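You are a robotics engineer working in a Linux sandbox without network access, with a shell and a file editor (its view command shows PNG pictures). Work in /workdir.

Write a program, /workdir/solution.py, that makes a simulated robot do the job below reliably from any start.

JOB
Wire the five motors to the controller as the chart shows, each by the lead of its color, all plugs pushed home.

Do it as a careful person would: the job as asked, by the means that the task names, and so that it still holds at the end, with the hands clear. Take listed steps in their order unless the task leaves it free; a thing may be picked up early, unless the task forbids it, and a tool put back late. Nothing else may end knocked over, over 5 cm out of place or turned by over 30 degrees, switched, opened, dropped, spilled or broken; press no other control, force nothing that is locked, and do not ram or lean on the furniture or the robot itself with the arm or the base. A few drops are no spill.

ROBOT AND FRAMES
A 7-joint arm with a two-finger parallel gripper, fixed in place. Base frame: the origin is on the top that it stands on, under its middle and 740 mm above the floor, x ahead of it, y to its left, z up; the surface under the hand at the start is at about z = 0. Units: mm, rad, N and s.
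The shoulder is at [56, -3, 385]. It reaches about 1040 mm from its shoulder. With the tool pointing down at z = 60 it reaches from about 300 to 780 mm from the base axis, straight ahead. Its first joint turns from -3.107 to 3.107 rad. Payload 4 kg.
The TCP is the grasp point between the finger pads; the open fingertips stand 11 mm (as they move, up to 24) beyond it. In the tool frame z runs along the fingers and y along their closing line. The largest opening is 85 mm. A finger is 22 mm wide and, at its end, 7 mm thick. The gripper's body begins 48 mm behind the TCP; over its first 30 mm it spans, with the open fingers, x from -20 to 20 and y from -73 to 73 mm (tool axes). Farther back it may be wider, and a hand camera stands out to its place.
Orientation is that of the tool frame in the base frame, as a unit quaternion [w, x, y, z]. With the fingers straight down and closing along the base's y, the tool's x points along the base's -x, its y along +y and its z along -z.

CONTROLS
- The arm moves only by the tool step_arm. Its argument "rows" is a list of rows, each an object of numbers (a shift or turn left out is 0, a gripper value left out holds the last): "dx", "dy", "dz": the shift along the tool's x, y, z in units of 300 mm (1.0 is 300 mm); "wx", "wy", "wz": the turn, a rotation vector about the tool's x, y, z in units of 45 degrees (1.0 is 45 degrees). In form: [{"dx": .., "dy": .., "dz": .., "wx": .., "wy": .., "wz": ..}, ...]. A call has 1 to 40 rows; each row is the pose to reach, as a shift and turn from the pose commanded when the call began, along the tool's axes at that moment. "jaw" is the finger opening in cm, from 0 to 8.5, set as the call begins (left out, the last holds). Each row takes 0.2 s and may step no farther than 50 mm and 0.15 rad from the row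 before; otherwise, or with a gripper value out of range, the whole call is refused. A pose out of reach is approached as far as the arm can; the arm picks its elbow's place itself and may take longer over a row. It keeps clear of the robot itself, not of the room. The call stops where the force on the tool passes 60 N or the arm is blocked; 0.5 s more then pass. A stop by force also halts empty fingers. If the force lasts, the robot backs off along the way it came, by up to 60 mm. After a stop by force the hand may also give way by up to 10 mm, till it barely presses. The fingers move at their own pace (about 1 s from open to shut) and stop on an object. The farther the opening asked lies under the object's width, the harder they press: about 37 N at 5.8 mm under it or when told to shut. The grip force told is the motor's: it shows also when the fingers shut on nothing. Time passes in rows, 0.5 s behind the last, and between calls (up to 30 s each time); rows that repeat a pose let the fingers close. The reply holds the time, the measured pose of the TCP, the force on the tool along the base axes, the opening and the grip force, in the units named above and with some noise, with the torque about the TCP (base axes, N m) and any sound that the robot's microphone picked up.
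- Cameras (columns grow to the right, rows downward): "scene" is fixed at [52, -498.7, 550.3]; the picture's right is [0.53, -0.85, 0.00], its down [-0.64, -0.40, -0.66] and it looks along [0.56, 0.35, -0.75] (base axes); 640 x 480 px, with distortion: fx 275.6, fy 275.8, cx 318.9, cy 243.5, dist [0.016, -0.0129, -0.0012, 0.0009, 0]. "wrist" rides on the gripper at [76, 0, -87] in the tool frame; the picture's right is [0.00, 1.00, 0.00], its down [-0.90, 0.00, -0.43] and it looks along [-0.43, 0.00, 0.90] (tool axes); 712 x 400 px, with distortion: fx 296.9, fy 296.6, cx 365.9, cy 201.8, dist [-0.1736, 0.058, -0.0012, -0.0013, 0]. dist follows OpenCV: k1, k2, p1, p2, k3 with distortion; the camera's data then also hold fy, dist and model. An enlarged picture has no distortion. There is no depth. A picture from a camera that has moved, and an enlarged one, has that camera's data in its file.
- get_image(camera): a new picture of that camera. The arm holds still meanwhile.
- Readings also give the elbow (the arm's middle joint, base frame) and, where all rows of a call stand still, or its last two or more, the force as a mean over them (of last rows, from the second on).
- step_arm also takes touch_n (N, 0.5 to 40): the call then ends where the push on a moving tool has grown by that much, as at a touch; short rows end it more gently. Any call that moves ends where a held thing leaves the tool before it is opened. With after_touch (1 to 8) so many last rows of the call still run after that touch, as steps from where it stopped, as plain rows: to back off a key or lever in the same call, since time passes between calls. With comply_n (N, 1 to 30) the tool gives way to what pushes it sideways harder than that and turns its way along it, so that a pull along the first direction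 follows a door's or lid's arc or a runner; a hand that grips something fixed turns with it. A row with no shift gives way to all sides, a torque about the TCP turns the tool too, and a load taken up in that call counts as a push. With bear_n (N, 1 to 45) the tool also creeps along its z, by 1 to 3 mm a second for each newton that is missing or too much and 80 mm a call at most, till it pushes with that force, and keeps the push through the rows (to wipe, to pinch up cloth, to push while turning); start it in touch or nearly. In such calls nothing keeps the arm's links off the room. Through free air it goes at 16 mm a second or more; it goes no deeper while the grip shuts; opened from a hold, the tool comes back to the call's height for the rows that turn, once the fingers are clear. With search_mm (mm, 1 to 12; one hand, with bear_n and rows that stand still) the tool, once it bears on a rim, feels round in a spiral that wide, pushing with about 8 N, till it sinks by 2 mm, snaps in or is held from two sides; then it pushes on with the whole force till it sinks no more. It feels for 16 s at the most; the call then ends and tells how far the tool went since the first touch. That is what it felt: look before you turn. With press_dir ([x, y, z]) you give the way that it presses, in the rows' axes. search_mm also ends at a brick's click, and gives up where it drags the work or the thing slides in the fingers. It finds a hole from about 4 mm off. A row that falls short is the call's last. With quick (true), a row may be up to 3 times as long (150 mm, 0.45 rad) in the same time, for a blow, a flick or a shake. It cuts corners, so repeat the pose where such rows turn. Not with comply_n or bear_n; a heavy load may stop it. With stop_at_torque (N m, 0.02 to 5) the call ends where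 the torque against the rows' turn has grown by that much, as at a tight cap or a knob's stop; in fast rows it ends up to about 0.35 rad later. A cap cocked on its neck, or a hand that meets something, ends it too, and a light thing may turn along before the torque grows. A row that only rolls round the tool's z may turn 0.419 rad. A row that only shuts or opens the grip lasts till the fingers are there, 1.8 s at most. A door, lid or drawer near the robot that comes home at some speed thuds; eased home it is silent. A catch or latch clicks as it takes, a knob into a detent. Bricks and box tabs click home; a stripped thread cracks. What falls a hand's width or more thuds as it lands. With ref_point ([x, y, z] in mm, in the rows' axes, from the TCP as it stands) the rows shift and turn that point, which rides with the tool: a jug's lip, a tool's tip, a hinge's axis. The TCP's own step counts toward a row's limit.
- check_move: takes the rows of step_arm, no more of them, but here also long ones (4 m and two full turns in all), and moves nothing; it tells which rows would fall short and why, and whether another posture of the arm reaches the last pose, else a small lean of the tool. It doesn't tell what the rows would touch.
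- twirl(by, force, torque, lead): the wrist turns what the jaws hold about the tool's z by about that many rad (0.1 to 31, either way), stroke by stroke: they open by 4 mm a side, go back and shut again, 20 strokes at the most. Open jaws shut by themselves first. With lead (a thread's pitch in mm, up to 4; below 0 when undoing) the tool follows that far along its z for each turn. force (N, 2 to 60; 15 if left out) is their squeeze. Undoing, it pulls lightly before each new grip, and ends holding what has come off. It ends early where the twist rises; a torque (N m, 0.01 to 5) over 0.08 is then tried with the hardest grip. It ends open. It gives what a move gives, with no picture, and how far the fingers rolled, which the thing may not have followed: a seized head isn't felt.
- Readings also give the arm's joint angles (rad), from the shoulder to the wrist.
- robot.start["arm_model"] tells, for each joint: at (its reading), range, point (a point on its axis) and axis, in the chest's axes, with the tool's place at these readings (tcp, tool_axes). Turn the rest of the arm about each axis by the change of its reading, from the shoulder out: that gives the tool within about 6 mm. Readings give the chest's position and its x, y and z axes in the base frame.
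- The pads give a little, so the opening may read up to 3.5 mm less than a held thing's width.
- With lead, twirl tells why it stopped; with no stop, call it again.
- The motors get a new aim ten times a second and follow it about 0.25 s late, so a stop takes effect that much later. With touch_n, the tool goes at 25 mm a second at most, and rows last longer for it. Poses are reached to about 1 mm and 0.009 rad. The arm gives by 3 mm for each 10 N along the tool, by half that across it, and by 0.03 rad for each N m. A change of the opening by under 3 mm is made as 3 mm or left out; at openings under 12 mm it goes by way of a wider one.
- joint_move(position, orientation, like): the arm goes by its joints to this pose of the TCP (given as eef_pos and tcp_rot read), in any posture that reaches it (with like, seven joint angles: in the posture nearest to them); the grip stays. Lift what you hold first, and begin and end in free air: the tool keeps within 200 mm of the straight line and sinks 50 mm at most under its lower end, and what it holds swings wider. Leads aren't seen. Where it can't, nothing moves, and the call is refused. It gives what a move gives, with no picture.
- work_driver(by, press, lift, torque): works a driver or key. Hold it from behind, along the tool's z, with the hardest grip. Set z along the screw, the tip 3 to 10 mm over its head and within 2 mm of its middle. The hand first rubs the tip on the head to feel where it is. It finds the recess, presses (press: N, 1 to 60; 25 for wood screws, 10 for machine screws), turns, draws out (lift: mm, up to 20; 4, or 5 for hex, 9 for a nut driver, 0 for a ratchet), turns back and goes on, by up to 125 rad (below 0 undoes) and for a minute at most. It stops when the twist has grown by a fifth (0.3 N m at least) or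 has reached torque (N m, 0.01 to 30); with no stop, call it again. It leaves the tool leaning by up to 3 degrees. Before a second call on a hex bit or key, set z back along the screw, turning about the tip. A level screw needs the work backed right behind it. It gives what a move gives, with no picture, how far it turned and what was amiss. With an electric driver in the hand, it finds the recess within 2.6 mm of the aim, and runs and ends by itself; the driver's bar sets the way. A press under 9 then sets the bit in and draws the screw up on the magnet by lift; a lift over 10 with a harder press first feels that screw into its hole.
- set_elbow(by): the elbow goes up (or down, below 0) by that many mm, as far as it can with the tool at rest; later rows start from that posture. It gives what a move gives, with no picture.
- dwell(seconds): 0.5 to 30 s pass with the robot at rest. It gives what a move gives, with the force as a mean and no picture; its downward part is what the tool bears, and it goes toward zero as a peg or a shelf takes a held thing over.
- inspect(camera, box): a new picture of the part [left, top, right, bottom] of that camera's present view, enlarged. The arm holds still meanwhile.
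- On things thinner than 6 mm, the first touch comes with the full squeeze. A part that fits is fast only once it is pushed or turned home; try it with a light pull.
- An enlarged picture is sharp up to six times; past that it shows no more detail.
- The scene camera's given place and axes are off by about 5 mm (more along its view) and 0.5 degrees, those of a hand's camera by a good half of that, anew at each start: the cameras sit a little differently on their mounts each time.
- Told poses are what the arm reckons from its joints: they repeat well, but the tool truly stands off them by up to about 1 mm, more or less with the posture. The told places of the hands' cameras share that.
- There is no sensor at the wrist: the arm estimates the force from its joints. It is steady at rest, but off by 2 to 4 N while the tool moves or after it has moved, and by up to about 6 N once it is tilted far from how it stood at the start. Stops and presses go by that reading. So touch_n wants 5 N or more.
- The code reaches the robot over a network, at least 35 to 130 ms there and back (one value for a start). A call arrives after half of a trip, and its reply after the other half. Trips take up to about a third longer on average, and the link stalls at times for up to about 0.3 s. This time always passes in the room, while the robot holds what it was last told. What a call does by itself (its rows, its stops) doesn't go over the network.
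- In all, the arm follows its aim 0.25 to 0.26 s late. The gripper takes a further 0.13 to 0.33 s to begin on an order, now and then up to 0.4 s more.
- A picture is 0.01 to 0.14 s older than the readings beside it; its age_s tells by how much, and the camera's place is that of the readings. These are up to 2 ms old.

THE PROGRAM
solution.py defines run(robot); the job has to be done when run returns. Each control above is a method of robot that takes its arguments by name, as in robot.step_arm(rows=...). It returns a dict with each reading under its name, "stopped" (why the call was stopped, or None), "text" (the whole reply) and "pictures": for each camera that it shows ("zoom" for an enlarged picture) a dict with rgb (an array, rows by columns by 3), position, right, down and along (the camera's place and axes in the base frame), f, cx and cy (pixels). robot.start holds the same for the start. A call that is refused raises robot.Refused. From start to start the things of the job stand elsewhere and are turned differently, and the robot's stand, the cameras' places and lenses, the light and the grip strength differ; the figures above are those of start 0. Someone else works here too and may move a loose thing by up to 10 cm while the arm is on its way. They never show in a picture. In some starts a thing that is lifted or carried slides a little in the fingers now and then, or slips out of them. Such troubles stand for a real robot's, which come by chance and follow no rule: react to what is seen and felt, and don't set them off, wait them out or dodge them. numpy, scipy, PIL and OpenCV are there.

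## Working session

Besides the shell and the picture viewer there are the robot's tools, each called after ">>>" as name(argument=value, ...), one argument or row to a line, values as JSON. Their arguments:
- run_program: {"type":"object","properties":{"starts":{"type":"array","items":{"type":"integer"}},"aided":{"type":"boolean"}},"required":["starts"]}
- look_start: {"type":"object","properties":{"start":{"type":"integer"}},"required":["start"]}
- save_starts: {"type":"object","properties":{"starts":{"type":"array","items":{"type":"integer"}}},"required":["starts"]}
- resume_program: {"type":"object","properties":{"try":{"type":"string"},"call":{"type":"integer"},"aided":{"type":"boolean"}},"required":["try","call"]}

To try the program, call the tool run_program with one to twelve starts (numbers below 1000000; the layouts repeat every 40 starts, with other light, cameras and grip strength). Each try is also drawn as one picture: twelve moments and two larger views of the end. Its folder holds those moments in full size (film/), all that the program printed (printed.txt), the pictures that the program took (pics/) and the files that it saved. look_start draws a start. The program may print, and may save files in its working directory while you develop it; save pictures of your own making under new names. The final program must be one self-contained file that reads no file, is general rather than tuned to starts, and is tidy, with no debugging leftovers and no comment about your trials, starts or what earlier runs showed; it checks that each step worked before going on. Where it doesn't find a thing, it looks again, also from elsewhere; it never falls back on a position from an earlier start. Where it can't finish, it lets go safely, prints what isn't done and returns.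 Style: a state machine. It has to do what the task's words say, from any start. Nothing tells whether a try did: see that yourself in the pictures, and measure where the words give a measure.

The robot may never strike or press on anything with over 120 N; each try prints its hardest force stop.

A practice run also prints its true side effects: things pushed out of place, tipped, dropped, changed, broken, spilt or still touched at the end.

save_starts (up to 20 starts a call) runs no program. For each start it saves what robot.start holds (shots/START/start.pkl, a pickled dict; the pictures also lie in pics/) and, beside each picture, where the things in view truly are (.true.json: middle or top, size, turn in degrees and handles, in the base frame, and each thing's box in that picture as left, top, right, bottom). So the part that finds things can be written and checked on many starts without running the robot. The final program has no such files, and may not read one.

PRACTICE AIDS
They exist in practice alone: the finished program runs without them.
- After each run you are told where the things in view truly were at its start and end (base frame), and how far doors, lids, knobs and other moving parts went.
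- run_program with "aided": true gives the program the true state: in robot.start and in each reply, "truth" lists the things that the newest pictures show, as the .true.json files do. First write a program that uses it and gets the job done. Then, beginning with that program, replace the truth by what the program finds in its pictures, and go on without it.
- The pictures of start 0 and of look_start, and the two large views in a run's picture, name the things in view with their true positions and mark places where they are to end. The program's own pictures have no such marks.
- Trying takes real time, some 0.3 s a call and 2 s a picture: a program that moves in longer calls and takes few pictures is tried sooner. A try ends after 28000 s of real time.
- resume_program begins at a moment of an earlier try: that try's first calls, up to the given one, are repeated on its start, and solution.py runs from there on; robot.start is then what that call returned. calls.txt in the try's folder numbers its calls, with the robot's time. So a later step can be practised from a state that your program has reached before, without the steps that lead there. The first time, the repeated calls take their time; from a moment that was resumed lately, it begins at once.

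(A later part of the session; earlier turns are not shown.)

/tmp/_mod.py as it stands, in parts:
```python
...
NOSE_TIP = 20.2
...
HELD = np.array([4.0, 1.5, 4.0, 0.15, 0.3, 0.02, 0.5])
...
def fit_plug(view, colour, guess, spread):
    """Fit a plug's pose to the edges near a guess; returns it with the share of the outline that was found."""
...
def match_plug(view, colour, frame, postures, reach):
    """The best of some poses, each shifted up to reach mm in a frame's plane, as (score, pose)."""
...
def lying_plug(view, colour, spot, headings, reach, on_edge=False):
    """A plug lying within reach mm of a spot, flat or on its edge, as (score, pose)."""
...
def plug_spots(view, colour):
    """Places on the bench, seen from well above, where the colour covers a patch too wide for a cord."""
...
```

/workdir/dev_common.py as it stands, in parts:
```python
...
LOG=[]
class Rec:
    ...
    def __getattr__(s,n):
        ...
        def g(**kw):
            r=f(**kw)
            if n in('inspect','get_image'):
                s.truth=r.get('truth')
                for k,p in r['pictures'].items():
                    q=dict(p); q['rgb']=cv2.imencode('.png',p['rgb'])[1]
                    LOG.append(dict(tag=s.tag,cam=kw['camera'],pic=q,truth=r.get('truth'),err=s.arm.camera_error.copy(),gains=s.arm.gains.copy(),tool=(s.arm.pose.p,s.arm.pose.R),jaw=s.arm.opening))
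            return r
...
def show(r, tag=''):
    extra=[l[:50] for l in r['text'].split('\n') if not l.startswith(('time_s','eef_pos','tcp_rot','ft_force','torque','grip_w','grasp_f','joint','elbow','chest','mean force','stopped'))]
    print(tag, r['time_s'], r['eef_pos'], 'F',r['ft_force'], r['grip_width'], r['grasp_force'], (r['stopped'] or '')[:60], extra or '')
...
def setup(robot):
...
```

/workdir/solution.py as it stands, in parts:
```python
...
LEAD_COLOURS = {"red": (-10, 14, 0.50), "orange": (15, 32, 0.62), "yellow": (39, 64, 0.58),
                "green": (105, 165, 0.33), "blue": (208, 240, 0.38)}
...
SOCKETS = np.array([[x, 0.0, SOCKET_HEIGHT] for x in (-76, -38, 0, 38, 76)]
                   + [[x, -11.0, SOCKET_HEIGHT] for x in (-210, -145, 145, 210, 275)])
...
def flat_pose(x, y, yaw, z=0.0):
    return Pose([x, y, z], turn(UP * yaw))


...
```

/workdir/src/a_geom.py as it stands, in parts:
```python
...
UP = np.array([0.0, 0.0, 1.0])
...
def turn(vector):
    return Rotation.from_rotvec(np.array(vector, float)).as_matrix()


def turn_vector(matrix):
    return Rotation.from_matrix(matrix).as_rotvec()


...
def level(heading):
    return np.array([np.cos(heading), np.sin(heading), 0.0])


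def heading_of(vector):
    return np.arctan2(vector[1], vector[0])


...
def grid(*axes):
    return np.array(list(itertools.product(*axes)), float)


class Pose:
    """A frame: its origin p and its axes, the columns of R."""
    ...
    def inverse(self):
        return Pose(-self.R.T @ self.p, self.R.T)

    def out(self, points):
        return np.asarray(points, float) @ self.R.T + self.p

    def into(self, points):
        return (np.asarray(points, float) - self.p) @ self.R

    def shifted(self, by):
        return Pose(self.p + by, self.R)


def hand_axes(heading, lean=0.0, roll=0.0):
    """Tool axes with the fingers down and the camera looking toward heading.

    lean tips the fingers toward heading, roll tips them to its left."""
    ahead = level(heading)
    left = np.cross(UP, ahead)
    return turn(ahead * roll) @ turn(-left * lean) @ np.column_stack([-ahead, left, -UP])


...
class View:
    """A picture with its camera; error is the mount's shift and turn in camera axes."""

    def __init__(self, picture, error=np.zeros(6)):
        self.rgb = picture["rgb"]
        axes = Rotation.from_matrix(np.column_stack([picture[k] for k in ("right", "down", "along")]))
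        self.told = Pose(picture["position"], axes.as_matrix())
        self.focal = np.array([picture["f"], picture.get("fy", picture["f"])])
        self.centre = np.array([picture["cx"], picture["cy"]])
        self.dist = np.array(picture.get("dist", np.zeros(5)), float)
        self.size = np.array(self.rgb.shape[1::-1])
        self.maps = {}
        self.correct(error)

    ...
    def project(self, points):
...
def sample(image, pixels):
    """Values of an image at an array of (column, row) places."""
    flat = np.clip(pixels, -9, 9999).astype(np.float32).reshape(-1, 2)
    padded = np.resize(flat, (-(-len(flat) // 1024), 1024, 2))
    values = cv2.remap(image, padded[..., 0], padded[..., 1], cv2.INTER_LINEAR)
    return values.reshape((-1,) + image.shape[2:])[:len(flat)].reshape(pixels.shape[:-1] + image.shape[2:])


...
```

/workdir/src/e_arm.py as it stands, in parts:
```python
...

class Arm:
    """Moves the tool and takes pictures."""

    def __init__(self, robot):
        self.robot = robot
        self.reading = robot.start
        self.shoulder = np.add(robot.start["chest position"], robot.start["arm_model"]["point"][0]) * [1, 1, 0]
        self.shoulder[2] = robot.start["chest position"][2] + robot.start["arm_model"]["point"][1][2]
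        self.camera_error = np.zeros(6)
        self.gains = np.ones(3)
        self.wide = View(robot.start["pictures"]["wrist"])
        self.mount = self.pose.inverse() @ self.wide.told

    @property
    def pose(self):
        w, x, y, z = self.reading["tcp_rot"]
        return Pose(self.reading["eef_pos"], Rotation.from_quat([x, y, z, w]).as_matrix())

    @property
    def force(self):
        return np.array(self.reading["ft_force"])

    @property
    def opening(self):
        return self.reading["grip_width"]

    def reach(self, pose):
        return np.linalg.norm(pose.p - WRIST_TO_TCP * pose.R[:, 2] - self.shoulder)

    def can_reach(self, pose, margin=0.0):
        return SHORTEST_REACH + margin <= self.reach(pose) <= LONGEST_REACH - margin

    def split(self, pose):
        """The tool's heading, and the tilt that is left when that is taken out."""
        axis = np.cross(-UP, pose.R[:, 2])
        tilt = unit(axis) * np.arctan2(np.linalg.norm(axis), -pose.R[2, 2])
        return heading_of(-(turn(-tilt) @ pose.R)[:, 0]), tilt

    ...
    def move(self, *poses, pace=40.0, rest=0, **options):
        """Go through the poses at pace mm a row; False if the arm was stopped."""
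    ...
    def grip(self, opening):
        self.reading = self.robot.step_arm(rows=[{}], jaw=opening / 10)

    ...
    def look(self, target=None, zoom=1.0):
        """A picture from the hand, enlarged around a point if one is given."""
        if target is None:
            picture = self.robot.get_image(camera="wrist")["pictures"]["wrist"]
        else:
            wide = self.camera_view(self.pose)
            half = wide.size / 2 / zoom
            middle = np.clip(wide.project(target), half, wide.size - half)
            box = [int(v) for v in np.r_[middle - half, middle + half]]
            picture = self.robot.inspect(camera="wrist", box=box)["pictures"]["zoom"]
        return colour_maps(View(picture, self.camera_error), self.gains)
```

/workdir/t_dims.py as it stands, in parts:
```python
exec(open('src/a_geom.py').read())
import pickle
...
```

View /workdir/v/a.png

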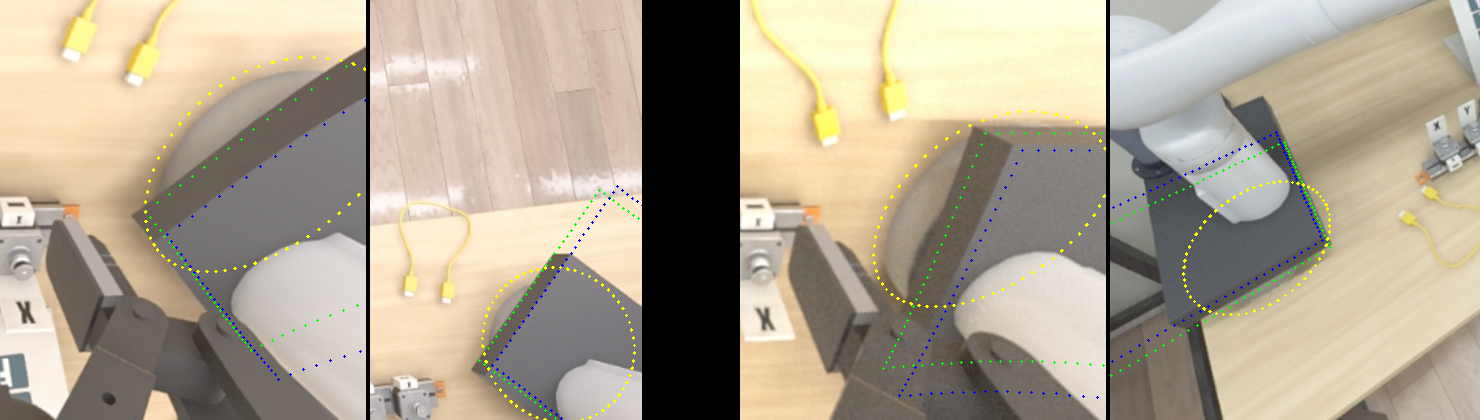

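View /workdir/v/b.png

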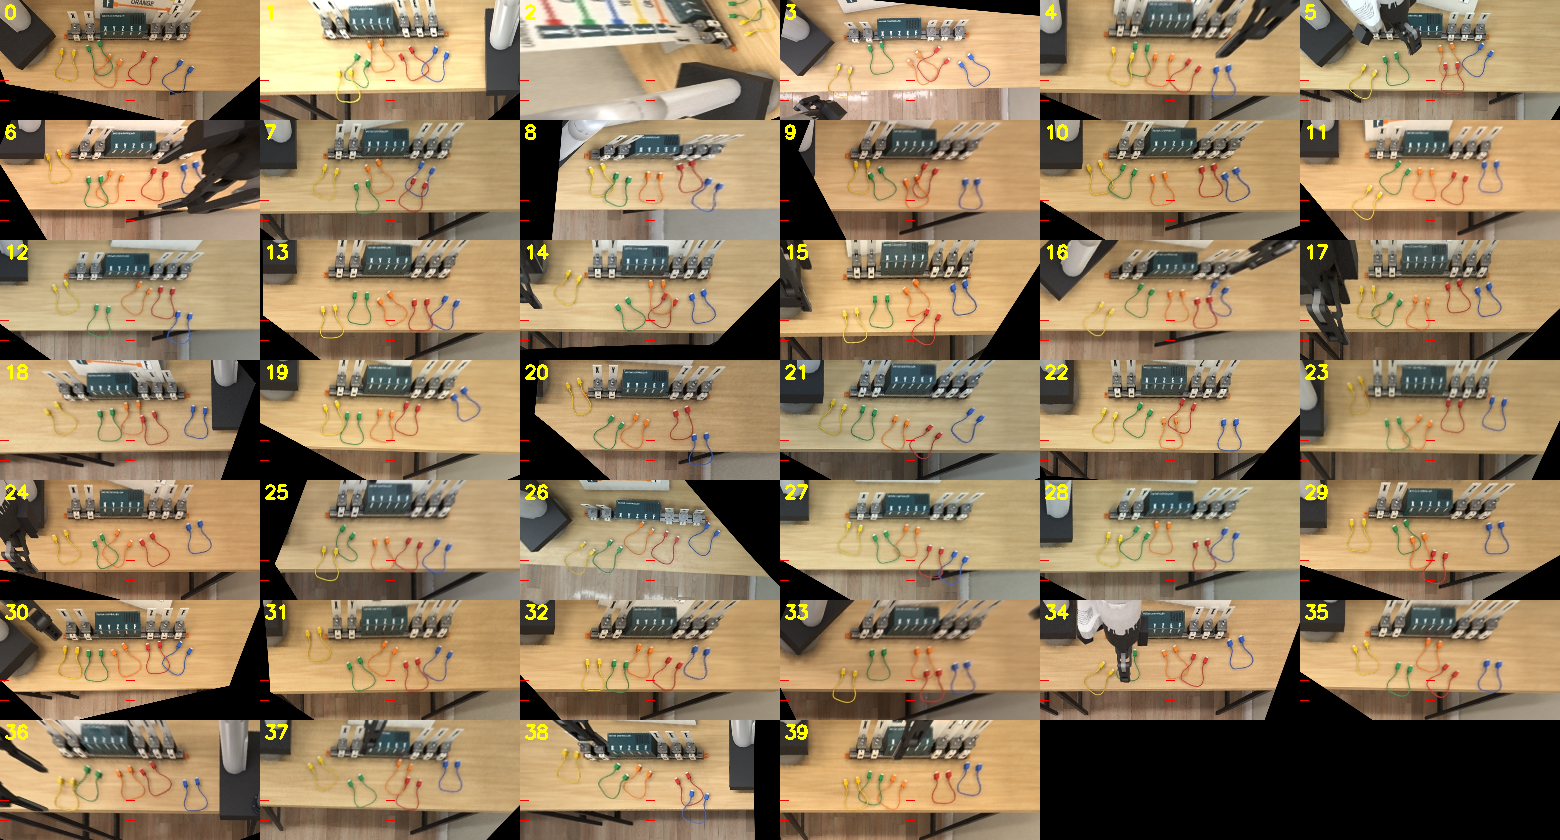

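```bash
cd /workdir && python - <<'E'
s=open('src/a_geom.py').read()
s=s.replace('''    def __init__(self, picture, error=np.zeros(6)):''','''    def __init__(self, picture, error=np.zeros(6), frame=BASE):''')
s=s.replace('''self.told = Pose(picture["position"], axes.as_matrix())''','''self.told = frame.inverse() @ Pose(picture["position"], axes.as_matrix())''')
s=s.replace('''def hand_axes(''','''BASE = Pose(np.zeros(3), np.eye(3))


def hand_axes(''')
s=s.replace('''"""A picture with its camera; error is the mount's shift and turn in camera axes."""''','''"""A picture with its camera's pose in a frame; error is the mount's shift and turn in camera axes."""''')
s=s.replace('''    def shifted(self, by):
        return Pose(self.p + by, self.R)
''','''    def shifted(self, by):
        return Pose(self.p + by, self.R)

    def turned(self, vector, about):
        return Pose(about + turn(vector) @ (self.p - about), turn(vector) @ self.R)
''')
open('src/a_geom.py','w').write(s)
s=open('src/e_arm.py').read()
a=s.index('class Arm'); b=s.index('    @property\n    def opening')
s=s[:a]+'''class Arm:
    """Moves the tool and takes pictures; all poses are in self.frame."""

    def __init__(self, robot):
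        self.robot = robot
        self.reading = robot.start
        self.frame = BASE
        joints = np.add(robot.start["chest position"], robot.start["arm_model"]["point"])
        self.shoulder_in_base = np.r_[joints[0, :2], joints[1, 2]]
        self.camera_error = np.zeros(6)
        self.gains = np.ones(3)
        self.wide = View(robot.start["pictures"]["wrist"])
        self.mount = self.pose.inverse() @ self.wide.told

    @property
    def pose(self):
        w, x, y, z = self.reading["tcp_rot"]
        return self.frame.inverse() @ Pose(self.reading["eef_pos"], Rotation.from_quat([x, y, z, w]).as_matrix())

    @property
    def shoulder(self):
        return self.frame.into(self.shoulder_in_base)

    @property
    def force(self):
        return np.array(self.reading["ft_force"]) @ self.frame.R

'''+s[b:]
s=s.replace("View(picture, self.camera_error)","View(picture, self.camera_error, self.frame)")
open('src/e_arm.py','w').write(s)
s=open('dev_common.py').read()
s=s.replace("tool=(s.arm.pose.p,s.arm.pose.R)","tool=(s.arm.pose.p,s.arm.pose.R),frame=(s.arm.frame.p,s.arm.frame.R)")
open('dev_common.py','w').write(s)
E
cat > x2.py <<'E'
V=np.array([0,1.,0])
def say(arm,tag):
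    r=arm.reading
    extra=[l[:150] for l in r['text'].split('\n') if not l.startswith(('time_s','eef_pos','tcp_rot','ft_force','torque','grip_w','grasp_f','joint','elbow','chest','mean force','stopped'))]
    print(tag,r['time_s'],arm.pose.p.round(1),arm.force.round(0),arm.opening,(r['stopped'] or '')[:150],extra or '')
def held(arm,c,off):
    g=arm.pose@off; v=arm.look(g.out([-2,0,0]),4.2)
    pose,f=fit_plug(v,c,g,HELD)
    if f<.75:
        sc,g=match_plug(v,c,g,[BASE],10); pose,f=max((fit_plug(v,c,g@Pose([0,0,0],turn([0,a,0])),HELD) for a in(-.2,0,.2)),key=lambda r:r[1])
    return arm.pose.inverse()@pose,f
def fmt(off):
    return '%s %s'%(off.p.round(1),np.degrees(turn_vector(np.diag([-1,1,-1.])@off.R)).round(1))
def pick(robot,arm,c,pose,roll,high=False):
    hp=heading_of(pose.R[:,0])
    arm.move(Pose([*arm.pose.p[:2],110],arm.pose.R),Pose(pose.p+90*UP-10*pose.R[:,0],hand_axes(hp)),jaw=8.5,rest=1)
    sc,pose=lying_plug(arm.look(pose.p,2.2),c,pose.p,np.arange(24)*np.pi/12,25); hp=heading_of(pose.R[:,0])
    R=hand_axes(hp,0,roll); Q=pose.p-2*level(hp); Q[2]=6
    G=Pose(Q-R[:,2]*((27.5 if roll else 25)-6)/-R[2,2],R)
    arm.move(G.shifted(-25*R[:,2]),jaw=2.6,rest=3); arm.move(G.shifted(5*UP),pace=12,rest=1)
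    if not high:
        arm.move(G.shifted(-6*UP),pace=2,touch_n=5); zt=arm.pose.p[2]
        arm.move(G.shifted(3*UP),rest=2); G.p[2]=zt+(.3 if roll else 1); arm.move(G,rest=2)
    arm.grip(0); off=arm.pose.inverse()@pose; arm.move(arm.pose.shifted(50*UP),pace=15,rest=1)
    off,f=held(arm,c,off); print('picked %.2f'%sc,fmt(off),'%.2f'%f,arm.opening); return off
def insert(robot,arm,c,off,S,err,tag,first=False):
    err=np.array(err,float)
    tip=Pose(S+[err[0],-3,err[1]],turn(np.radians([err[3],err[2],err[4]]))@turn(UP*np.pi/2)); T=tip@Pose([-NOSE_TIP,0,0],np.eye(3))@off.inverse()
    if first: arm.move(T.shifted(-25*V+30*UP),T.shifted(-20*V),pace=25,rest=1); off,f=held(arm,c,off); T=tip@Pose([-NOSE_TIP,0,0],np.eye(3))@off.inverse(); print('reach %.0f'%arm.reach(T),fmt(off))
    arm.move(T,pace=8,rest=2); t0=arm.reading['time_s']
    arm.reading=robot.step_arm(rows=[{}]*3,bear_n=30,search_mm=4,press_dir=[float(a) for a in V@arm.pose.R])
    r=arm.reading; snap='snap' in r['text']; d=arm.pose.p-T.p; F=arm.force
    if first: say(arm,'  ')
    robot.tag='in'; arm.look((arm.pose@off).p,4.2)
    arm.move(arm.pose.shifted(-20*V),pace=3,rest=1); robot.tag='out'; o2,f=held(arm,c,off)
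    print(tag,err,'SNAP' if snap else 'no','%.1fs'%(r['time_s']-t0),d.round(1),F.round(0),'slide',(o2.p-off.p).round(1),np.degrees(turn_vector(off.R.T@o2.R)).round(0),'%.2f'%f,arm.opening)
    return o2
def put(arm,off,spot):
    T=flat_pose(spot[0],spot[1],np.pi/2,7)@off.inverse(); arm.move(arm.pose.shifted(25*UP-20*V),T.shifted(50*UP),T.shifted(12*UP),pace=25); arm.move(T,pace=4,touch_n=6); arm.grip(28); arm.move(arm.pose.shifted(50*UP))
    return flat_pose(spot[0],spot[1],np.pi/2,6)
def exp(robot,arm,rig):
    arm.frame=rig; robot.tag='survey'; found=[]
    for x in [-80,130]:
        arm.move(Pose([x,-130,220],hand_axes(np.pi/2)),rest=1); v=arm.look()
        for c in LEAD_COLOURS:
            for sp in plug_spots(v,c):
                if sp[1]<-45 and 330<arm.reach(Pose(sp+19*UP,hand_axes(0)))<640:
                    sc,pose=lying_plug(v,c,sp,np.arange(24)*np.pi/12,7)
                    if sc>.7: found.append((sample(v.maps['lead']-v.maps[c],v.project(pose.out(grid(range(-30,31,2),range(-30,31,2),[-3])))).mean(),c,pose))
    _,c,pose=min(found,key=lambda f:f[0]); spot=pose.p; print(c,spot.round())
    far=max(SOCKETS,key=lambda s:np.linalg.norm(s-arm.shoulder)); S=SOCKETS[np.argmin(abs(SOCKETS[:5,0]-pose.p[0]))]
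    off=pick(robot,arm,c,pose,0)
    for k,err in enumerate([(0,0,0,0,0),(2.5,0,0,0,0),(-2,-2.5,0,0,0),(0,0,4,0,0),(0,0,-8,0,0),(0,0,0,6,0),(0,0,0,0,6)]):
        off=insert(robot,arm,c,off,S,err,'flat',k==0)
    pose=put(arm,off,spot); off=pick(robot,arm,c,pose,0,True)
    off=insert(robot,arm,c,off,S,(0,0,0,0,0),'high',True)
    pose=put(arm,off,spot); off=pick(robot,arm,c,pose,np.radians(13)*np.sign(arm.shoulder[0]))
    for k,err in enumerate([(0,0,0,0,0),(1.5,1.5,0,0,0)]):
        off=insert(robot,arm,c,off,far,err,'rolled',k==0)
E
cat src/[a-e]_*.py dev_common.py x2.py > solution.py; python -c "import solution"
```

```text
(no output)
```

>>> run_program(
  starts=[1,7,12,24],
)

```text
start 1: the program crashed; ended at 0 s after 0 calls; force stops 0; side effects: none; picture: runs/009_start1/film.png
truly, at the start (base frame, mm): red motor lead middle [450.0, 37.0, 4.0]; red plug middle [522.0, -23.0, 6.0], turned -148.0 degrees; red plug middle [471.0, -55.0, 6.0], turned -148.0 degrees; green motor lead middle [746.0, 65.0, 3.0]; green plug middle [740.0, -27.0, 6.0], turned 146.0 degrees; green plug middle [690.0, 7.0, 6.0], turned 146.0 degrees; blue motor lead middle [365.0, 43.0, 4.0]; blue plug middle [356.0, -52.0, 7.0], turned 156.0 degrees; blue plug middle [301.0, -26.0, 6.0], turned 156.0 degrees; yellow motor lead middle [793.0, 141.0, 0.0]; yellow plug middle [830.0, 54.0, 6.0], turned -175.0 degrees; yellow plug middle [770.0, 50.0, 6.0], turned -175.0 degrees; orange motor lead middle [622.0, -2.0, 3.0]; orange plug middle [677.0, -82.0, 6.0], turned -170.0 degrees; orange plug middle [618.0, -93.0, 6.0], turned -170.0 degrees
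truly, at the end (base frame, mm): red motor lead middle [450.0, 37.0, 4.0]; red plug middle [522.0, -23.0, 6.0], turned -148.0 degrees; red plug middle [471.0, -55.0, 6.0], turned -148.0 degrees; green motor lead middle [746.0, 65.0, 3.0]; green plug middle [740.0, -27.0, 6.0], turned 146.0 degrees; green plug middle [690.0, 7.0, 6.0], turned 146.0 degrees; blue motor lead middle [365.0, 43.0, 4.0]; blue plug middle [356.0, -52.0, 7.0], turned 156.0 degrees; blue plug middle [301.0, -26.0, 6.0], turned 156.0 degrees; yellow motor lead middle [793.0, 141.0, 0.0]; yellow plug middle [830.0, 54.0, 6.0], turned -175.0 degrees; yellow plug middle [770.0, 50.0, 6.0], turned -175.0 degrees; orange motor lead middle [622.0, -2.0, 3.0]; orange plug middle [677.0, -82.0, 6.0], turned -170.0 degrees; orange plug middle [618.0, -93.0, 6.0], turned -170.0 degrees
Traceback (most recent call last):
KeyError: 'run'

start 7: the program crashed; ended at 0 s after 0 calls; force stops 0; side effects: none; picture: runs/009_start7/film.png
truly, at the start (base frame, mm): red motor lead middle [669.0, -238.0, 4.0]; red plug middle [676.0, -145.0, 6.0], turned -23.0 degrees; red plug middle [732.0, -167.0, 7.0], turned -23.0 degrees; green motor lead middle [450.0, -249.0, 3.0]; green plug middle [399.0, -171.0, 6.0], turned 14.0 degrees; green plug middle [456.0, -156.0, 6.0], turned 15.0 degrees; blue motor lead middle [700.0, -161.0, 3.0]; blue plug middle [714.0, -68.0, 6.0], turned -27.0 degrees; blue plug middle [768.0, -96.0, 6.0], turned -27.0 degrees; yellow motor lead middle [245.0, -173.0, 3.0]; yellow plug middle [245.0, -79.0, 6.0], turned -18.0 degrees; yellow plug middle [302.0, -98.0, 6.0], turned -18.0 degrees; orange motor lead middle [521.0, -148.0, 3.0]; orange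 plug middle [454.0, -81.0, 6.0], turned 28.0 degrees; orange plug middle [508.0, -55.0, 6.0], turned 26.0 degrees; wiring chart middle [523.0, 229.0, 133.0], turned 11.0 degrees
truly, at the end (base frame, mm): red motor lead middle [669.0, -238.0, 4.0]; red plug middle [676.0, -145.0, 6.0], turned -23.0 degrees; red plug middle [732.0, -167.0, 7.0], turned -23.0 degrees; green motor lead middle [450.0, -249.0, 3.0]; green plug middle [399.0, -171.0, 6.0], turned 14.0 degrees; green plug middle [456.0, -156.0, 6.0], turned 15.0 degrees; blue motor lead middle [700.0, -161.0, 3.0]; blue plug middle [714.0, -68.0, 6.0], turned -27.0 degrees; blue plug middle [768.0, -96.0, 6.0], turned -27.0 degrees; yellow motor lead middle [245.0, -173.0, 3.0]; yellow plug middle [245.0, -79.0, 6.0], turned -18.0 degrees; yellow plug middle [302.0, -98.0, 6.0], turned -18.0 degrees; orange motor lead middle [521.0, -148.0, 3.0]; orange plug middle [454.0, -81.0, 6.0], turned 28.0 degrees; orange plug middle [508.0, -55.0, 6.0], turned 26.0 degrees; wiring chart middle [523.0, 229.0, 133.0], turned 11.0 degrees
Traceback (most recent call last):
KeyError: 'run'

start 12: the program crashed; ended at 0 s after 0 calls; force stops 0; side effects: none; picture: runs/009_start12/film.png
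truly, at the start (base frame, mm): red motor lead middle [782.0, -230.0, 3.0]; red plug middle [765.0, -138.0, 6.0], turned -8.0 degrees; red plug middle [824.0, -146.0, 6.0], turned -8.0 degrees; green motor lead middle [460.0, -317.0, 2.0]; green plug middle [446.0, -225.0, 6.0], turned -10.0 degrees; green plug middle [505.0, -235.0, 6.0], turned -10.0 degrees; blue motor lead middle [866.0, -352.0, -2.0]; blue plug middle [852.0, -260.0, 6.0], turned -10.0 degrees; blue plug middle [911.0, -270.0, 6.0], turned -10.0 degrees; yellow motor lead middle [301.0, -200.0, 3.0]; yellow plug middle [240.0, -128.0, 6.0], turned 21.0 degrees; yellow plug middle [296.0, -106.0, 6.0], turned 21.0 degrees; orange motor lead middle [632.0, -202.0, 3.0]; orange plug middle [658.0, -111.0, 6.0], turned -35.0 degrees; orange plug middle [707.0, -146.0, 6.0], turned -35.0 degrees; wiring chart middle [731.0, 164.0, 133.0], turned -3.0 degrees
truly, at the end (base frame, mm): red motor lead middle [782.0, -230.0, 3.0]; red plug middle [765.0, -138.0, 6.0], turned -8.0 degrees; red plug middle [824.0, -146.0, 6.0], turned -8.0 degrees; green motor lead middle [460.0, -317.0, 2.0]; green plug middle [446.0, -225.0, 6.0], turned -10.0 degrees; green plug middle [505.0, -235.0, 6.0], turned -10.0 degrees; blue motor lead middle [866.0, -352.0, -2.0]; blue plug middle [852.0, -260.0, 6.0], turned -10.0 degrees; blue plug middle [911.0, -270.0, 6.0], turned -10.0 degrees; yellow motor lead middle [301.0, -200.0, 3.0]; yellow plug middle [240.0, -128.0, 6.0], turned 21.0 degrees; yellow plug middle [296.0, -106.0, 6.0], turned 21.0 degrees; orange motor lead middle [632.0, -202.0, 3.0]; orange plug middle [658.0, -111.0, 6.0], turned -35.0 degrees; orange plug middle [707.0, -146.0, 6.0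], turned -35.0 degrees; wiring chart middle [731.0, 164.0, 133.0], turned -3.0 degrees
Traceback (most recent call last):
KeyError: 'run'

start 24: the program crashed; ended at 0 s after 0 calls; force stops 0; side effects: none; picture: runs/009_start24/film.png
truly, at the start (base frame, mm): red motor lead middle [652.0, -210.0, 3.0]; red plug middle [578.0, -152.0, 6.0], turned 34.0 degrees; red plug middle [628.0, -119.0, 6.0], turned 34.0 degrees; green motor lead middle [400.0, -221.0, 5.0]; green plug middle [344.0, -157.0, 6.0], turned 23.0 degrees; green plug middle [381.0, -126.0, 6.0], turned 28.0 degrees; blue motor lead middle [861.0, -153.0, 3.0]; blue plug middle [806.0, -76.0, 6.0], turned 17.0 degrees; blue plug middle [864.0, -59.0, 6.0], turned 17.0 degrees; yellow motor lead middle [209.0, -202.0, 3.0]; yellow plug middle [147.0, -132.0, 6.0], turned 23.0 degrees; yellow plug middle [202.0, -108.0, 6.0], turned 23.0 degrees; orange motor lead middle [437.0, -209.0, 3.0]; orange plug middle [453.0, -104.0, 6.0], turned -26.0 degrees; orange plug middle [513.0, -159.0, 6.0], turned -32.0 degrees
truly, at the end (base frame, mm): red motor lead middle [652.0, -210.0, 3.0]; red plug middle [578.0, -152.0, 6.0], turned 34.0 degrees; red plug middle [628.0, -119.0, 6.0], turned 34.0 degrees; green motor lead middle [400.0, -221.0, 5.0]; green plug middle [344.0, -157.0, 6.0], turned 23.0 degrees; green plug middle [381.0, -126.0, 6.0], turned 28.0 degrees; blue motor lead middle [861.0, -153.0, 3.0]; blue plug middle [806.0, -76.0, 6.0], turned 17.0 degrees; blue plug middle [864.0, -59.0, 6.0], turned 17.0 degrees; yellow motor lead middle [209.0, -202.0, 3.0]; yellow plug middle [147.0, -132.0, 6.0], turned 23.0 degrees; yellow plug middle [202.0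, -108.0, 6.0], turned 23.0 degrees; orange motor lead middle [437.0, -209.0, 3.0]; orange plug middle [453.0, -104.0, 6.0], turned -26.0 degrees; orange plug middle [513.0, -159.0, 6.0], turned -32.0 degrees
Traceback (most recent call last):
KeyError: 'run'
```

```bash
cd /workdir && cat >> dev_common.py <<'E'
def run(robot):
    robot,arm,rig=setup(robot)
    try: exp(robot,arm,rig)
    finally: pickle.dump(dict(log=LOG,rig=(rig.p,rig.R)),open('log.pkl','wb'))
E
cat > chk.py <<'E'
"""static check: undefined globals, unused top-level names, unknown self attributes"""
import ast,builtins,symtable,sys,re
src=open('solution.py').read(); top=symtable.symtable(src,'s','exec'); defined={s.get_name() for s in top.get_symbols() if s.is_assigned() or s.is_imported()}
used=set()
def walk(t):
    for s in t.get_symbols():
        if s.is_referenced() and (s.is_global() or t is top):
            used.add(s.get_name())
            if s.get_name() not in defined and not hasattr(builtins,s.get_name()): print('UNDEFINED',s.get_name(),'in',t.get_name())
        if '-u' in sys.argv and t.get_type()=='function' and s.is_local() and not s.is_referenced() and s.get_name() not in('_','self') and not any(s.get_name() in [x.get_name() for x in c.get_symbols()] for c in t.get_children()): print('unused local',s.get_name(),'in',t.get_name())
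    for c in t.get_children(): walk(c)
walk(top); assert 'run' in defined
tree=ast.parse(src); attrs={}
for c in [n for n in tree.body if isinstance(n,ast.ClassDef)]:
    have={n.name for n in c.body if isinstance(n,ast.FunctionDef)}|{n.target.id for n in c.body if isinstance(n,ast.AnnAssign)}|{n.attr for n in ast.walk(c) if isinstance(n,ast.Attribute) and isinstance(n.ctx,ast.Store)}
    attrs[c.name]=have
    for n in ast.walk(c):
        if isinstance(n,ast.Attribute) and isinstance(n.value,ast.Name) and n.value.id=='self' and n.attr not in have and not c.bases: print('NO ATTR',c.name,n.attr,n.lineno)
for n in ast.walk(tree):
    if isinstance(n,ast.Attribute):
        o=n.value.id if isinstance(n.value,ast.Name) else n.value.attr if isinstance(n.value,ast.Attribute) else None
        if o and o.capitalize() in attrs and o in('arm','bench','planner') and n.attr not in attrs[o.capitalize()]: print('NO ATTR',o,n.attr,n.lineno)
if '-u' in sys.argv:
    print('unused',defined-used-{'run'}); al={n.attr for n in ast.walk(tree) if isinstance(n,ast.Attribute) and isinstance(n.ctx,ast.Load)}
    print('unused attrs',{c:[a for a in h if a not in al and not a.startswith('__')] for c,h in attrs.items()}); print('long',[i+1 for i,l in enumerate(src.split('\n')) if len(l)>120])
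import solution; print('ok',len(src.split('\n')),'lines')
E
cat src/[a-e]_*.py dev_common.py x2.py > solution.py; python chk.py
```

```text
ok 689 lines
```

>>> run_program(
  starts=[1,7,12],
)

```text
start 1: the program ran to its end; ended at 203 s after 105 calls; force stops 0; side effects: rig lead x a is still touched; picture: runs/010_start1/film.png
truly, at the start (base frame, mm): red motor lead middle [450.0, 37.0, 4.0]; red plug middle [522.0, -23.0, 6.0], turned -148.0 degrees; red plug middle [471.0, -55.0, 6.0], turned -148.0 degrees; green motor lead middle [746.0, 65.0, 3.0]; green plug middle [740.0, -27.0, 6.0], turned 146.0 degrees; green plug middle [690.0, 7.0, 6.0], turned 146.0 degrees; blue motor lead middle [365.0, 43.0, 4.0]; blue plug middle [356.0, -52.0, 7.0], turned 156.0 degrees; blue plug middle [301.0, -26.0, 6.0], turned 156.0 degrees; yellow motor lead middle [793.0, 141.0, 0.0]; yellow plug middle [830.0, 54.0, 6.0], turned -175.0 degrees; yellow plug middle [770.0, 50.0, 6.0], turned -175.0 degrees; orange motor lead middle [622.0, -2.0, 3.0]; orange plug middle [677.0, -82.0, 6.0], turned -170.0 degrees; orange plug middle [618.0, -93.0, 6.0], turned -170.0 degrees
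truly, at the end (base frame, mm): red motor lead middle [737.0, 4.0, 15.0]; red plug middle [836.0, -82.0, 33.0], turned 179.0 degrees; red plug middle [610.0, -64.0, 7.0], turned 143.0 degrees; green motor lead middle [746.0, 65.0, 3.0]; green plug middle [740.0, -27.0, 6.0], turned 146.0 degrees; green plug middle [693.0, 6.0, 6.0], turned 149.0 degrees; blue motor lead middle [591.0, 34.0, 5.0]; blue plug middle [594.0, -56.0, 7.0], turned 143.0 degrees; blue plug middle [468.0, -4.0, 6.0], turned 115.0 degrees; yellow motor lead middle [793.0, 141.0, 0.0]; yellow plug middle [830.0, 54.0, 6.0], turned -175.0 degrees; yellow plug middle [770.0, 50.0, 6.0], turned -175.0 degrees; orange motor lead middle [635.0, 4.0, 3.0]; orange plug middle [668.0, -80.0, 6.0], turned -176.0 degrees; orange plug middle [624.0, -90.0, 6.0], turned 174.0 degrees; wiring chart middle [709.0, -371.0, 133.0], turned -173.0 degrees
rig 3.8113263 4.0063953
gains [1.06 1.   0.96]
cal [ 6.2943e+02 -1.1493e+02  7.0000e-02] -179.87 [ 2.3740e+00 -6.4760e-01  3.3121e+00 -4.0000e-04 -0.0000e+00 -7.0000e-04] 16
red [108. -92.   6.]
picked 0.99 [-2.3 -0.8 19.7] [ 0.1 -0.5  0.3] 0.92 18.1
reach 504 [-2.5 -0.7 19.8] [ 0.1 -0.4  0.5]
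   42.2 [ 75.6 -12.8  53.8] [-2. -1. -0.] 18.1 stopped in row 3: it sank and bears again, or is held from two sides; the commanded pose is now the measured one ['the tool went since the first touch: [-0.4, -7.4, 0.6]', 'heard: snap']
flat [0. 0. 0. 0. 0.] SNAP 8.4s [ 0.4 12.8  0.1] [-2. -1. -0.] slide [ 0.1  0.  -0.4] [ 0. -1. -0.] 0.93 18.1
flat [2.5 0.  0.  0.  0. ] SNAP 5.4s [-2.4 12.9 -0. ] [-1. -1.  0.] slide [-0.  -0.1  0.1] [ 0. -3.  0.] 0.91 18.1
flat [-2.  -2.5  0.   0.   0. ] SNAP 6.5s [ 2.5 12.2  2.4] [-2. -1.  0.] slide [ 0.  -0.1  0.1] [ 0. -0.  0.] 0.91 18.1
flat [0. 0. 4. 0. 0.] no 13.8s [-0.6 11.   1.5] [-1. -1.  0.] slide [ 0.4 -0.1  0.1] [-0.  1.  0.] 0.92 18.1
flat [ 0.  0. -8.  0.  0.] no 15.4s [0.1 8.1 2.3] [-1. -0. -1.] slide [ 0.4  0.4 -1. ] [ 1.  2. -0.] 0.93 18.1
flat [0. 0. 0. 6. 0.] SNAP 9.7s [ 0.  14.6  2.6] [-1. -1. -1.] slide [-0.2  0.2  0.9] [-1. -3. -0.] 0.91 18.1
flat [0. 0. 0. 0. 6.] no 16.5s [-1.2  9.7  0.7] [ 0. -1. -1.] slide [ 0.1 -0.3  0.3] [-1. -0. -0.] 0.91 18.1
picked 1.02 [-2.8 -0.9 25.2] [-0.2 -0.5 -0.1] 0.93 18.1
reach 502 [-3.  -0.5 25.2] [-0.1 -0.3  0.1]
   157.6 [ 75.3 -11.8  59.9] [-1. -2. -1.] 18.1 stopped in row 3: it sank and bears again, or is held from two sides; the commanded pose is now the measured one ['the tool went since the first touch: [0.2, -8.4, 1.2]', 'heard: snap']
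high [0. 0. 0. 0. 0.] SNAP 4.3s [-0.2 14.3  0.7] [-1. -2. -1.] slide [ 1.  -0.  -1.1] [-0.  1. -0.] 0.93 18.1
picked 1.02 [-2.4 -1.2 23. ] [-12.6  -0.7   0.5] 0.89 19.2
reach 712 [-2.3 -1.2 22.9] [-12.8  -0.8   0.5]
   186.8 [-206.2  -21.2   57.5] [-3.  0. -1.] 18.8 stopped in row 3: it sank and bears again, or is held from two sides; the commanded pose is now the measured one ['the tool went since the first touch: [0.8, -8.8, 1.2]', 'heard: snap']
rolled [0. 0. 0. 0. 0.] SNAP 4.3s [-0.2 15.1  0.9] [-3.  0. -1.] slide [0.1 0.4 1. ] [ 3. -3. -0.] 0.91 18.8
rolled [1.5 1.5 0.  0.  0. ] no 9.9s [ 5.7  7.7 -5.1] [  4. -15.   0.] slide [ 1.3 -0.1  0.5] [ 6.  1. -0.] 0.88 18.4

start 7: the program ran to its end; ended at 219 s after 106 calls; force stops 0; side effects: rig lead f a is still touched; picture: runs/010_start7/film.png
truly, at the start (base frame, mm): red motor lead middle [669.0, -238.0, 4.0]; red plug middle [676.0, -145.0, 6.0], turned -23.0 degrees; red plug middle [732.0, -167.0, 7.0], turned -23.0 degrees; green motor lead middle [450.0, -249.0, 3.0]; green plug middle [399.0, -171.0, 6.0], turned 14.0 degrees; green plug middle [456.0, -156.0, 6.0], turned 15.0 degrees; blue motor lead middle [700.0, -161.0, 3.0]; blue plug middle [714.0, -68.0, 6.0], turned -27.0 degrees; blue plug middle [768.0, -96.0, 6.0], turned -27.0 degrees; yellow motor lead middle [245.0, -173.0, 3.0]; yellow plug middle [245.0, -79.0, 6.0], turned -18.0 degrees; yellow plug middle [302.0, -98.0, 6.0], turned -18.0 degrees; orange motor lead middle [521.0, -148.0, 3.0]; orange plug middle [454.0, -81.0, 6.0], turned 28.0 degrees; orange plug middle [508.0, -55.0, 6.0], turned 26.0 degrees; wiring chart middle [523.0, 229.0, 133.0], turned 11.0 degrees
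truly, at the end (base frame, mm): red motor lead middle [670.0, -237.0, 4.0]; red plug middle [679.0, -145.0, 6.0], turned -24.0 degrees; red plug middle [732.0, -167.0, 7.0], turned -23.0 degrees; green motor lead middle [450.0, -249.0, 3.0]; green plug middle [399.0, -171.0, 6.0], turned 14.0 degrees; green plug middle [456.0, -156.0, 6.0], turned 15.0 degrees; blue motor lead middle [701.0, -161.0, 3.0]; blue plug middle [714.0, -68.0, 6.0], turned -27.0 degrees; blue plug middle [768.0, -96.0, 6.0], turned -27.0 degrees; yellow motor lead middle [245.0, -173.0, 3.0]; yellow plug middle [245.0, -79.0, 6.0], turned -18.0 degrees; yellow plug middle [302.0, -98.0, 6.0], turned -18.0 degrees; orange motor lead middle [711.0, -160.0, 32.0]; orange plug middle [794.0, -81.0, 35.0], turned -2.0 degrees; orange plug middle [638.0, -74.0, 6.0], turned -155.0 degrees; wiring chart middle [523.0, 229.0, 133.0], turned 11.0 degrees
rig 4.057082 4.0629635
gains [1.07 1.   0.95]
cal [ 5.1995e+02 -3.5200e+01 -5.0000e-02] -0.01 [-7.2890e-01  1.8267e+00 -1.8083e+00 -4.5000e-03  6.1000e-03  1.2000e-03] 16
orange [-66. -45.   6.]
picked 0.98 [-2.3  0.5 19.4] [-0.3 -0.5 -0.5] 0.93 17.9
reach 391 [-1.8  0.4 19.3] [-0.4 -0.8 -0.3]
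   47.8 [-75.9 -12.   54.6] [ 0. -2. -1.] 17.9 stopped in row 3: it sank and bears again, or is held from two sides; the commanded pose is now the measured one ['the tool went since the first touch: [-0.8, 7.4, 1.0]', 'heard: snap']
flat [0. 0. 0. 0. 0.] SNAP 7.6s [-0.5 12.7  1.3] [ 0. -2. -1.] slide [ 0.6  0.1 -0.9] [-0.  2.  0.] 0.93 17.9
flat [2.5 0.  0.  0.  0. ] SNAP 5.2s [-2.5 12.9  1.2] [-0. -1. -1.] slide [-0.7 -0.   2. ] [ 0. -7.  0.] 0.91 17.9
flat [-2.  -2.5  0.   0.   0. ] no 5.9s [ 0.9 10.1  3.9] [ 0. -0.  0.] slide [-0.4 -0.1  0.2] [-1.  1. -0.] 0.90 17.9
flat [0. 0. 4. 0. 0.] no 13.3s [-1.2 10.3  2.4] [-0. -0.  1.] slide [ 1.2 -0.3 -1.1] [ 0.  4. -0.] 0.93 17.9
flat [ 0.  0. -8.  0.  0.] no 13.7s [1.  8.5 2.5] [-1. -1.  0.] slide [-0.1  0.5 -0.2] [ 0.  1. -0.] 0.93 17.9
flat [0. 0. 0. 6. 0.] SNAP 10.1s [-0.7 15.3  1.7] [-1. -2.  0.] slide [-0.1  0.   0.6] [-0. -7.  0.] 0.90 17.9
flat [0. 0. 0. 0. 6.] no 15.9s [-1.5  8.4  1.2] [ 0. -1. -0.] slide [-0.6 -0.4  0.9] [ 1. -4.  0.] 0.90 17.9
picked 1.01 [-1.9  0.3 25.3] [ 0.2 -0.6 -0.2] 0.93 17.9
reach 387 [-2.2  0.6 25.5] [ 0.  -3.4 -0.2]
   168.4 [-75.9 -11.6  62.3] [-0. -1.  2.] 17.9 stopped in row 3: it sank and bears again, or is held from two sides; the commanded pose is now the measured one ['the tool went since the first touch: [-1.0, 6.6, 2.4]']
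high [0. 0. 0. 0. 0.] no 10.4s [-0.5 12.3  2.7] [-0. -1.  2.] slide [-0.4 -0.2  1.2] [-1. -9.  0.] 0.94 17.9
picked 1.00 [-3.   0.7 22.6] [12.5 -0.7 -0.3] 0.93 19.1
reach 666 [-2.6  0.7 22.3] [12.8 -0.9 -0.4]
   205.6 [272.5 -19.6  57.7] [ 1. -2. -0.] 18.9 stopped in row 3: it sank and bears again, or is held from two sides; the commanded pose is now the measured one ['the tool went since the first touch: [1.9, 11.1, 1.7]', 'heard: snap']
rolled [0. 0. 0. 0. 0.] SNAP 12.0s [ 1.7 16.8  1.9] [ 1. -2. -0.] slide [1.  0.  1.6] [-5. -7.  1.] 0.91 18.9
rolled [1.5 1.5 0.  0.  0. ] no 7.1s [-1.3 13.7 -0.9] [ 1. -1.  0.] slide [ 0.5 -0.2 -0.1] [-2. -2.  0.] 0.92 18.4

start 12: the program ran to its end; ended at 220 s after 106 calls; force stops 0; side effects: rig lead y a is still touched; picture: runs/010_start12/film.png
truly, at the start (base frame, mm): red motor lead middle [782.0, -230.0, 3.0]; red plug middle [765.0, -138.0, 6.0], turned -8.0 degrees; red plug middle [824.0, -146.0, 6.0], turned -8.0 degrees; green motor lead middle [460.0, -317.0, 2.0]; green plug middle [446.0, -225.0, 6.0], turned -10.0 degrees; green plug middle [505.0, -235.0, 6.0], turned -10.0 degrees; blue motor lead middle [866.0, -352.0, -2.0]; blue plug middle [852.0, -260.0, 6.0], turned -10.0 degrees; blue plug middle [911.0, -270.0, 6.0], turned -10.0 degrees; yellow motor lead middle [301.0, -200.0, 3.0]; yellow plug middle [240.0, -128.0, 6.0], turned 21.0 degrees; yellow plug middle [296.0, -106.0, 6.0], turned 21.0 degrees; orange motor lead middle [632.0, -202.0, 3.0]; orange plug middle [658.0, -111.0, 6.0], turned -35.0 degrees; orange plug middle [707.0, -146.0, 6.0], turned -35.0 degrees; wiring chart middle [731.0, 164.0, 133.0], turned -3.0 degrees
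truly, at the end (base frame, mm): red motor lead middle [782.0, -230.0, 3.0]; red plug middle [765.0, -138.0, 6.0], turned -8.0 degrees; red plug middle [824.0, -146.0, 6.0], turned -8.0 degrees; green motor lead middle [773.0, -234.0, 37.0]; green plug middle [842.0, -135.0, 40.0], turned -3.0 degrees; green plug middle [663.0, -198.0, 8.0], turned -116.0 degrees; blue motor lead middle [866.0, -352.0, -2.0]; blue plug middle [852.0, -260.0, 6.0], turned -10.0 degrees; blue plug middle [911.0, -270.0, 6.0], turned -10.0 degrees; yellow motor lead middle [301.0, -200.0, 3.0]; yellow plug middle [240.0, -128.0, 6.0], turned 21.0 degrees; yellow plug middle [296.0, -106.0, 6.0], turned 21.0 degrees; orange motor lead middle [634.0, -202.0, 3.0]; orange plug middle [658.0, -111.0, 6.0], turned -35.0 degrees; orange plug middle [708.0, -145.0, 6.0], turned -33.0 degrees; wiring chart middle [731.0, 164.0, 133.0], turned -3.0 degrees
rig 4.1057935 3.8316467
gains [1.11 1.   0.91]
cal [ 5.6922e+02 -8.5950e+01 -7.0000e-02] 0.08 [ 8.3620e-01 -6.4480e-01 -1.6459e+00  7.0000e-04 -2.1000e-03 -4.0000e-04] 16
green [-124. -139.    6.]
picked 0.97 [-2.2  0.5 19.1] [ 0.3 -0.6  0.4] 0.88 18.0
reach 447 [-1.9  0.7 19.2] [ 0.1 -0.6  0.4]
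   47.5 [-75.4 -11.7  53.7] [-1. -1. -1.] 18.0 stopped in row 3: it sank and bears again, or is held from two sides; the commanded pose is now the measured one ['the tool went since the first touch: [0.3, 7.6, 0.8]', 'heard: snap']
flat [0. 0. 0. 0. 0.] SNAP 8.3s [-0.  13.2  0.5] [-1. -1. -1.] slide [-0.3  0.1  0.4] [ 0. -3.  0.] 0.93 18.0
flat [2.5 0.  0.  0.  0. ] no 8.0s [-2.7 11.5  2. ] [ 1. -1. -2.] slide [ 0.7 -0.  -0.8] [ 0.  1. -0.] 0.93 18.0
flat [-2.  -2.5  0.   0.   0. ] SNAP 10.2s [ 1.5 12.5  2.8] [ 1. -3. -0.] slide [-1.1 -0.1  1.9] [-1. -7. -0.] 0.88 18.0
flat [0. 0. 4. 0. 0.] no 14.6s [-1.4  9.5  1.7] [-0. -1. -1.] slide [ 0.7 -0.1 -0.3] [  1. -10.   0.] 0.87 18.0
flat [ 0.  0. -8.  0.  0.] no 11.5s [0.4 4.9 4.2] [ 1. -1.  0.] slide [ 2.5  0.1 -3.3] [  0. -11.  -0.] 0.77 18.0
flat [0. 0. 0. 6. 0.] no 7.7s [ 1.6  0.4 11.5] [ 2. -0.  1.] slide [ 0.4 -0.4  0.3] [-1.  0.  0.] 0.79 18.0
flat [0. 0. 0. 0. 6.] no 7.0s [ 1.4 -3.8 14. ] [ 3. -6.  0.] slide [-0.4  0.3  0. ] [-1. -0. -0.] 0.79 18.0
picked 1.05 [-1.5  0.5 25. ] [0.  0.3 0.2] 0.85 18.0
reach 448 [-2.2  0.5 25.1] [-0.  -0.7  0.1]
   161.6 [-75.7 -12.2  61.9] [-1. -0. -2.] 18.0 stopped in row 3: it sank and bears again, or is held from two sides; the commanded pose is now the measured one ['the tool went since the first touch: [-0.3, 7.0, 2.7]']
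high [0. 0. 0. 0. 0.] no 10.7s [-0.3 12.9  2.7] [-1. -0. -2.] slide [ 0.3 -0.1  0.1] [-1. -0.  0.] 0.93 18.0
picked 1.04 [-2.  1. 23.] [13.4 -0.3  0.2] 0.89 19.2
reach 716 [-1.9  0.9 23.1] [13.8 -0.3  0.4]
   203.2 [271.2 -26.   60.1] [-0. -1.  1.] 18.8 stopped in row 3: it sank and bears again, or is held from two sides; the commanded pose is now the measured one ['the tool went since the first touch: [1.1, 4.9, 3.6]']
rolled [0. 0. 0. 0. 0.] no 15.9s [1.  9.9 3.4] [-0. -1.  1.] slide [-0.2  0.   0.5] [-6.  0. -1.] 0.93 18.8
rolled [1.5 1.5 0.  0.  0. ] no 9.4s [-3.2 14.   2.6] [ 1. -2.  1.] slide [ 3.  -0.   0.1] [-6.  4. -0.] 0.93 18.0
```

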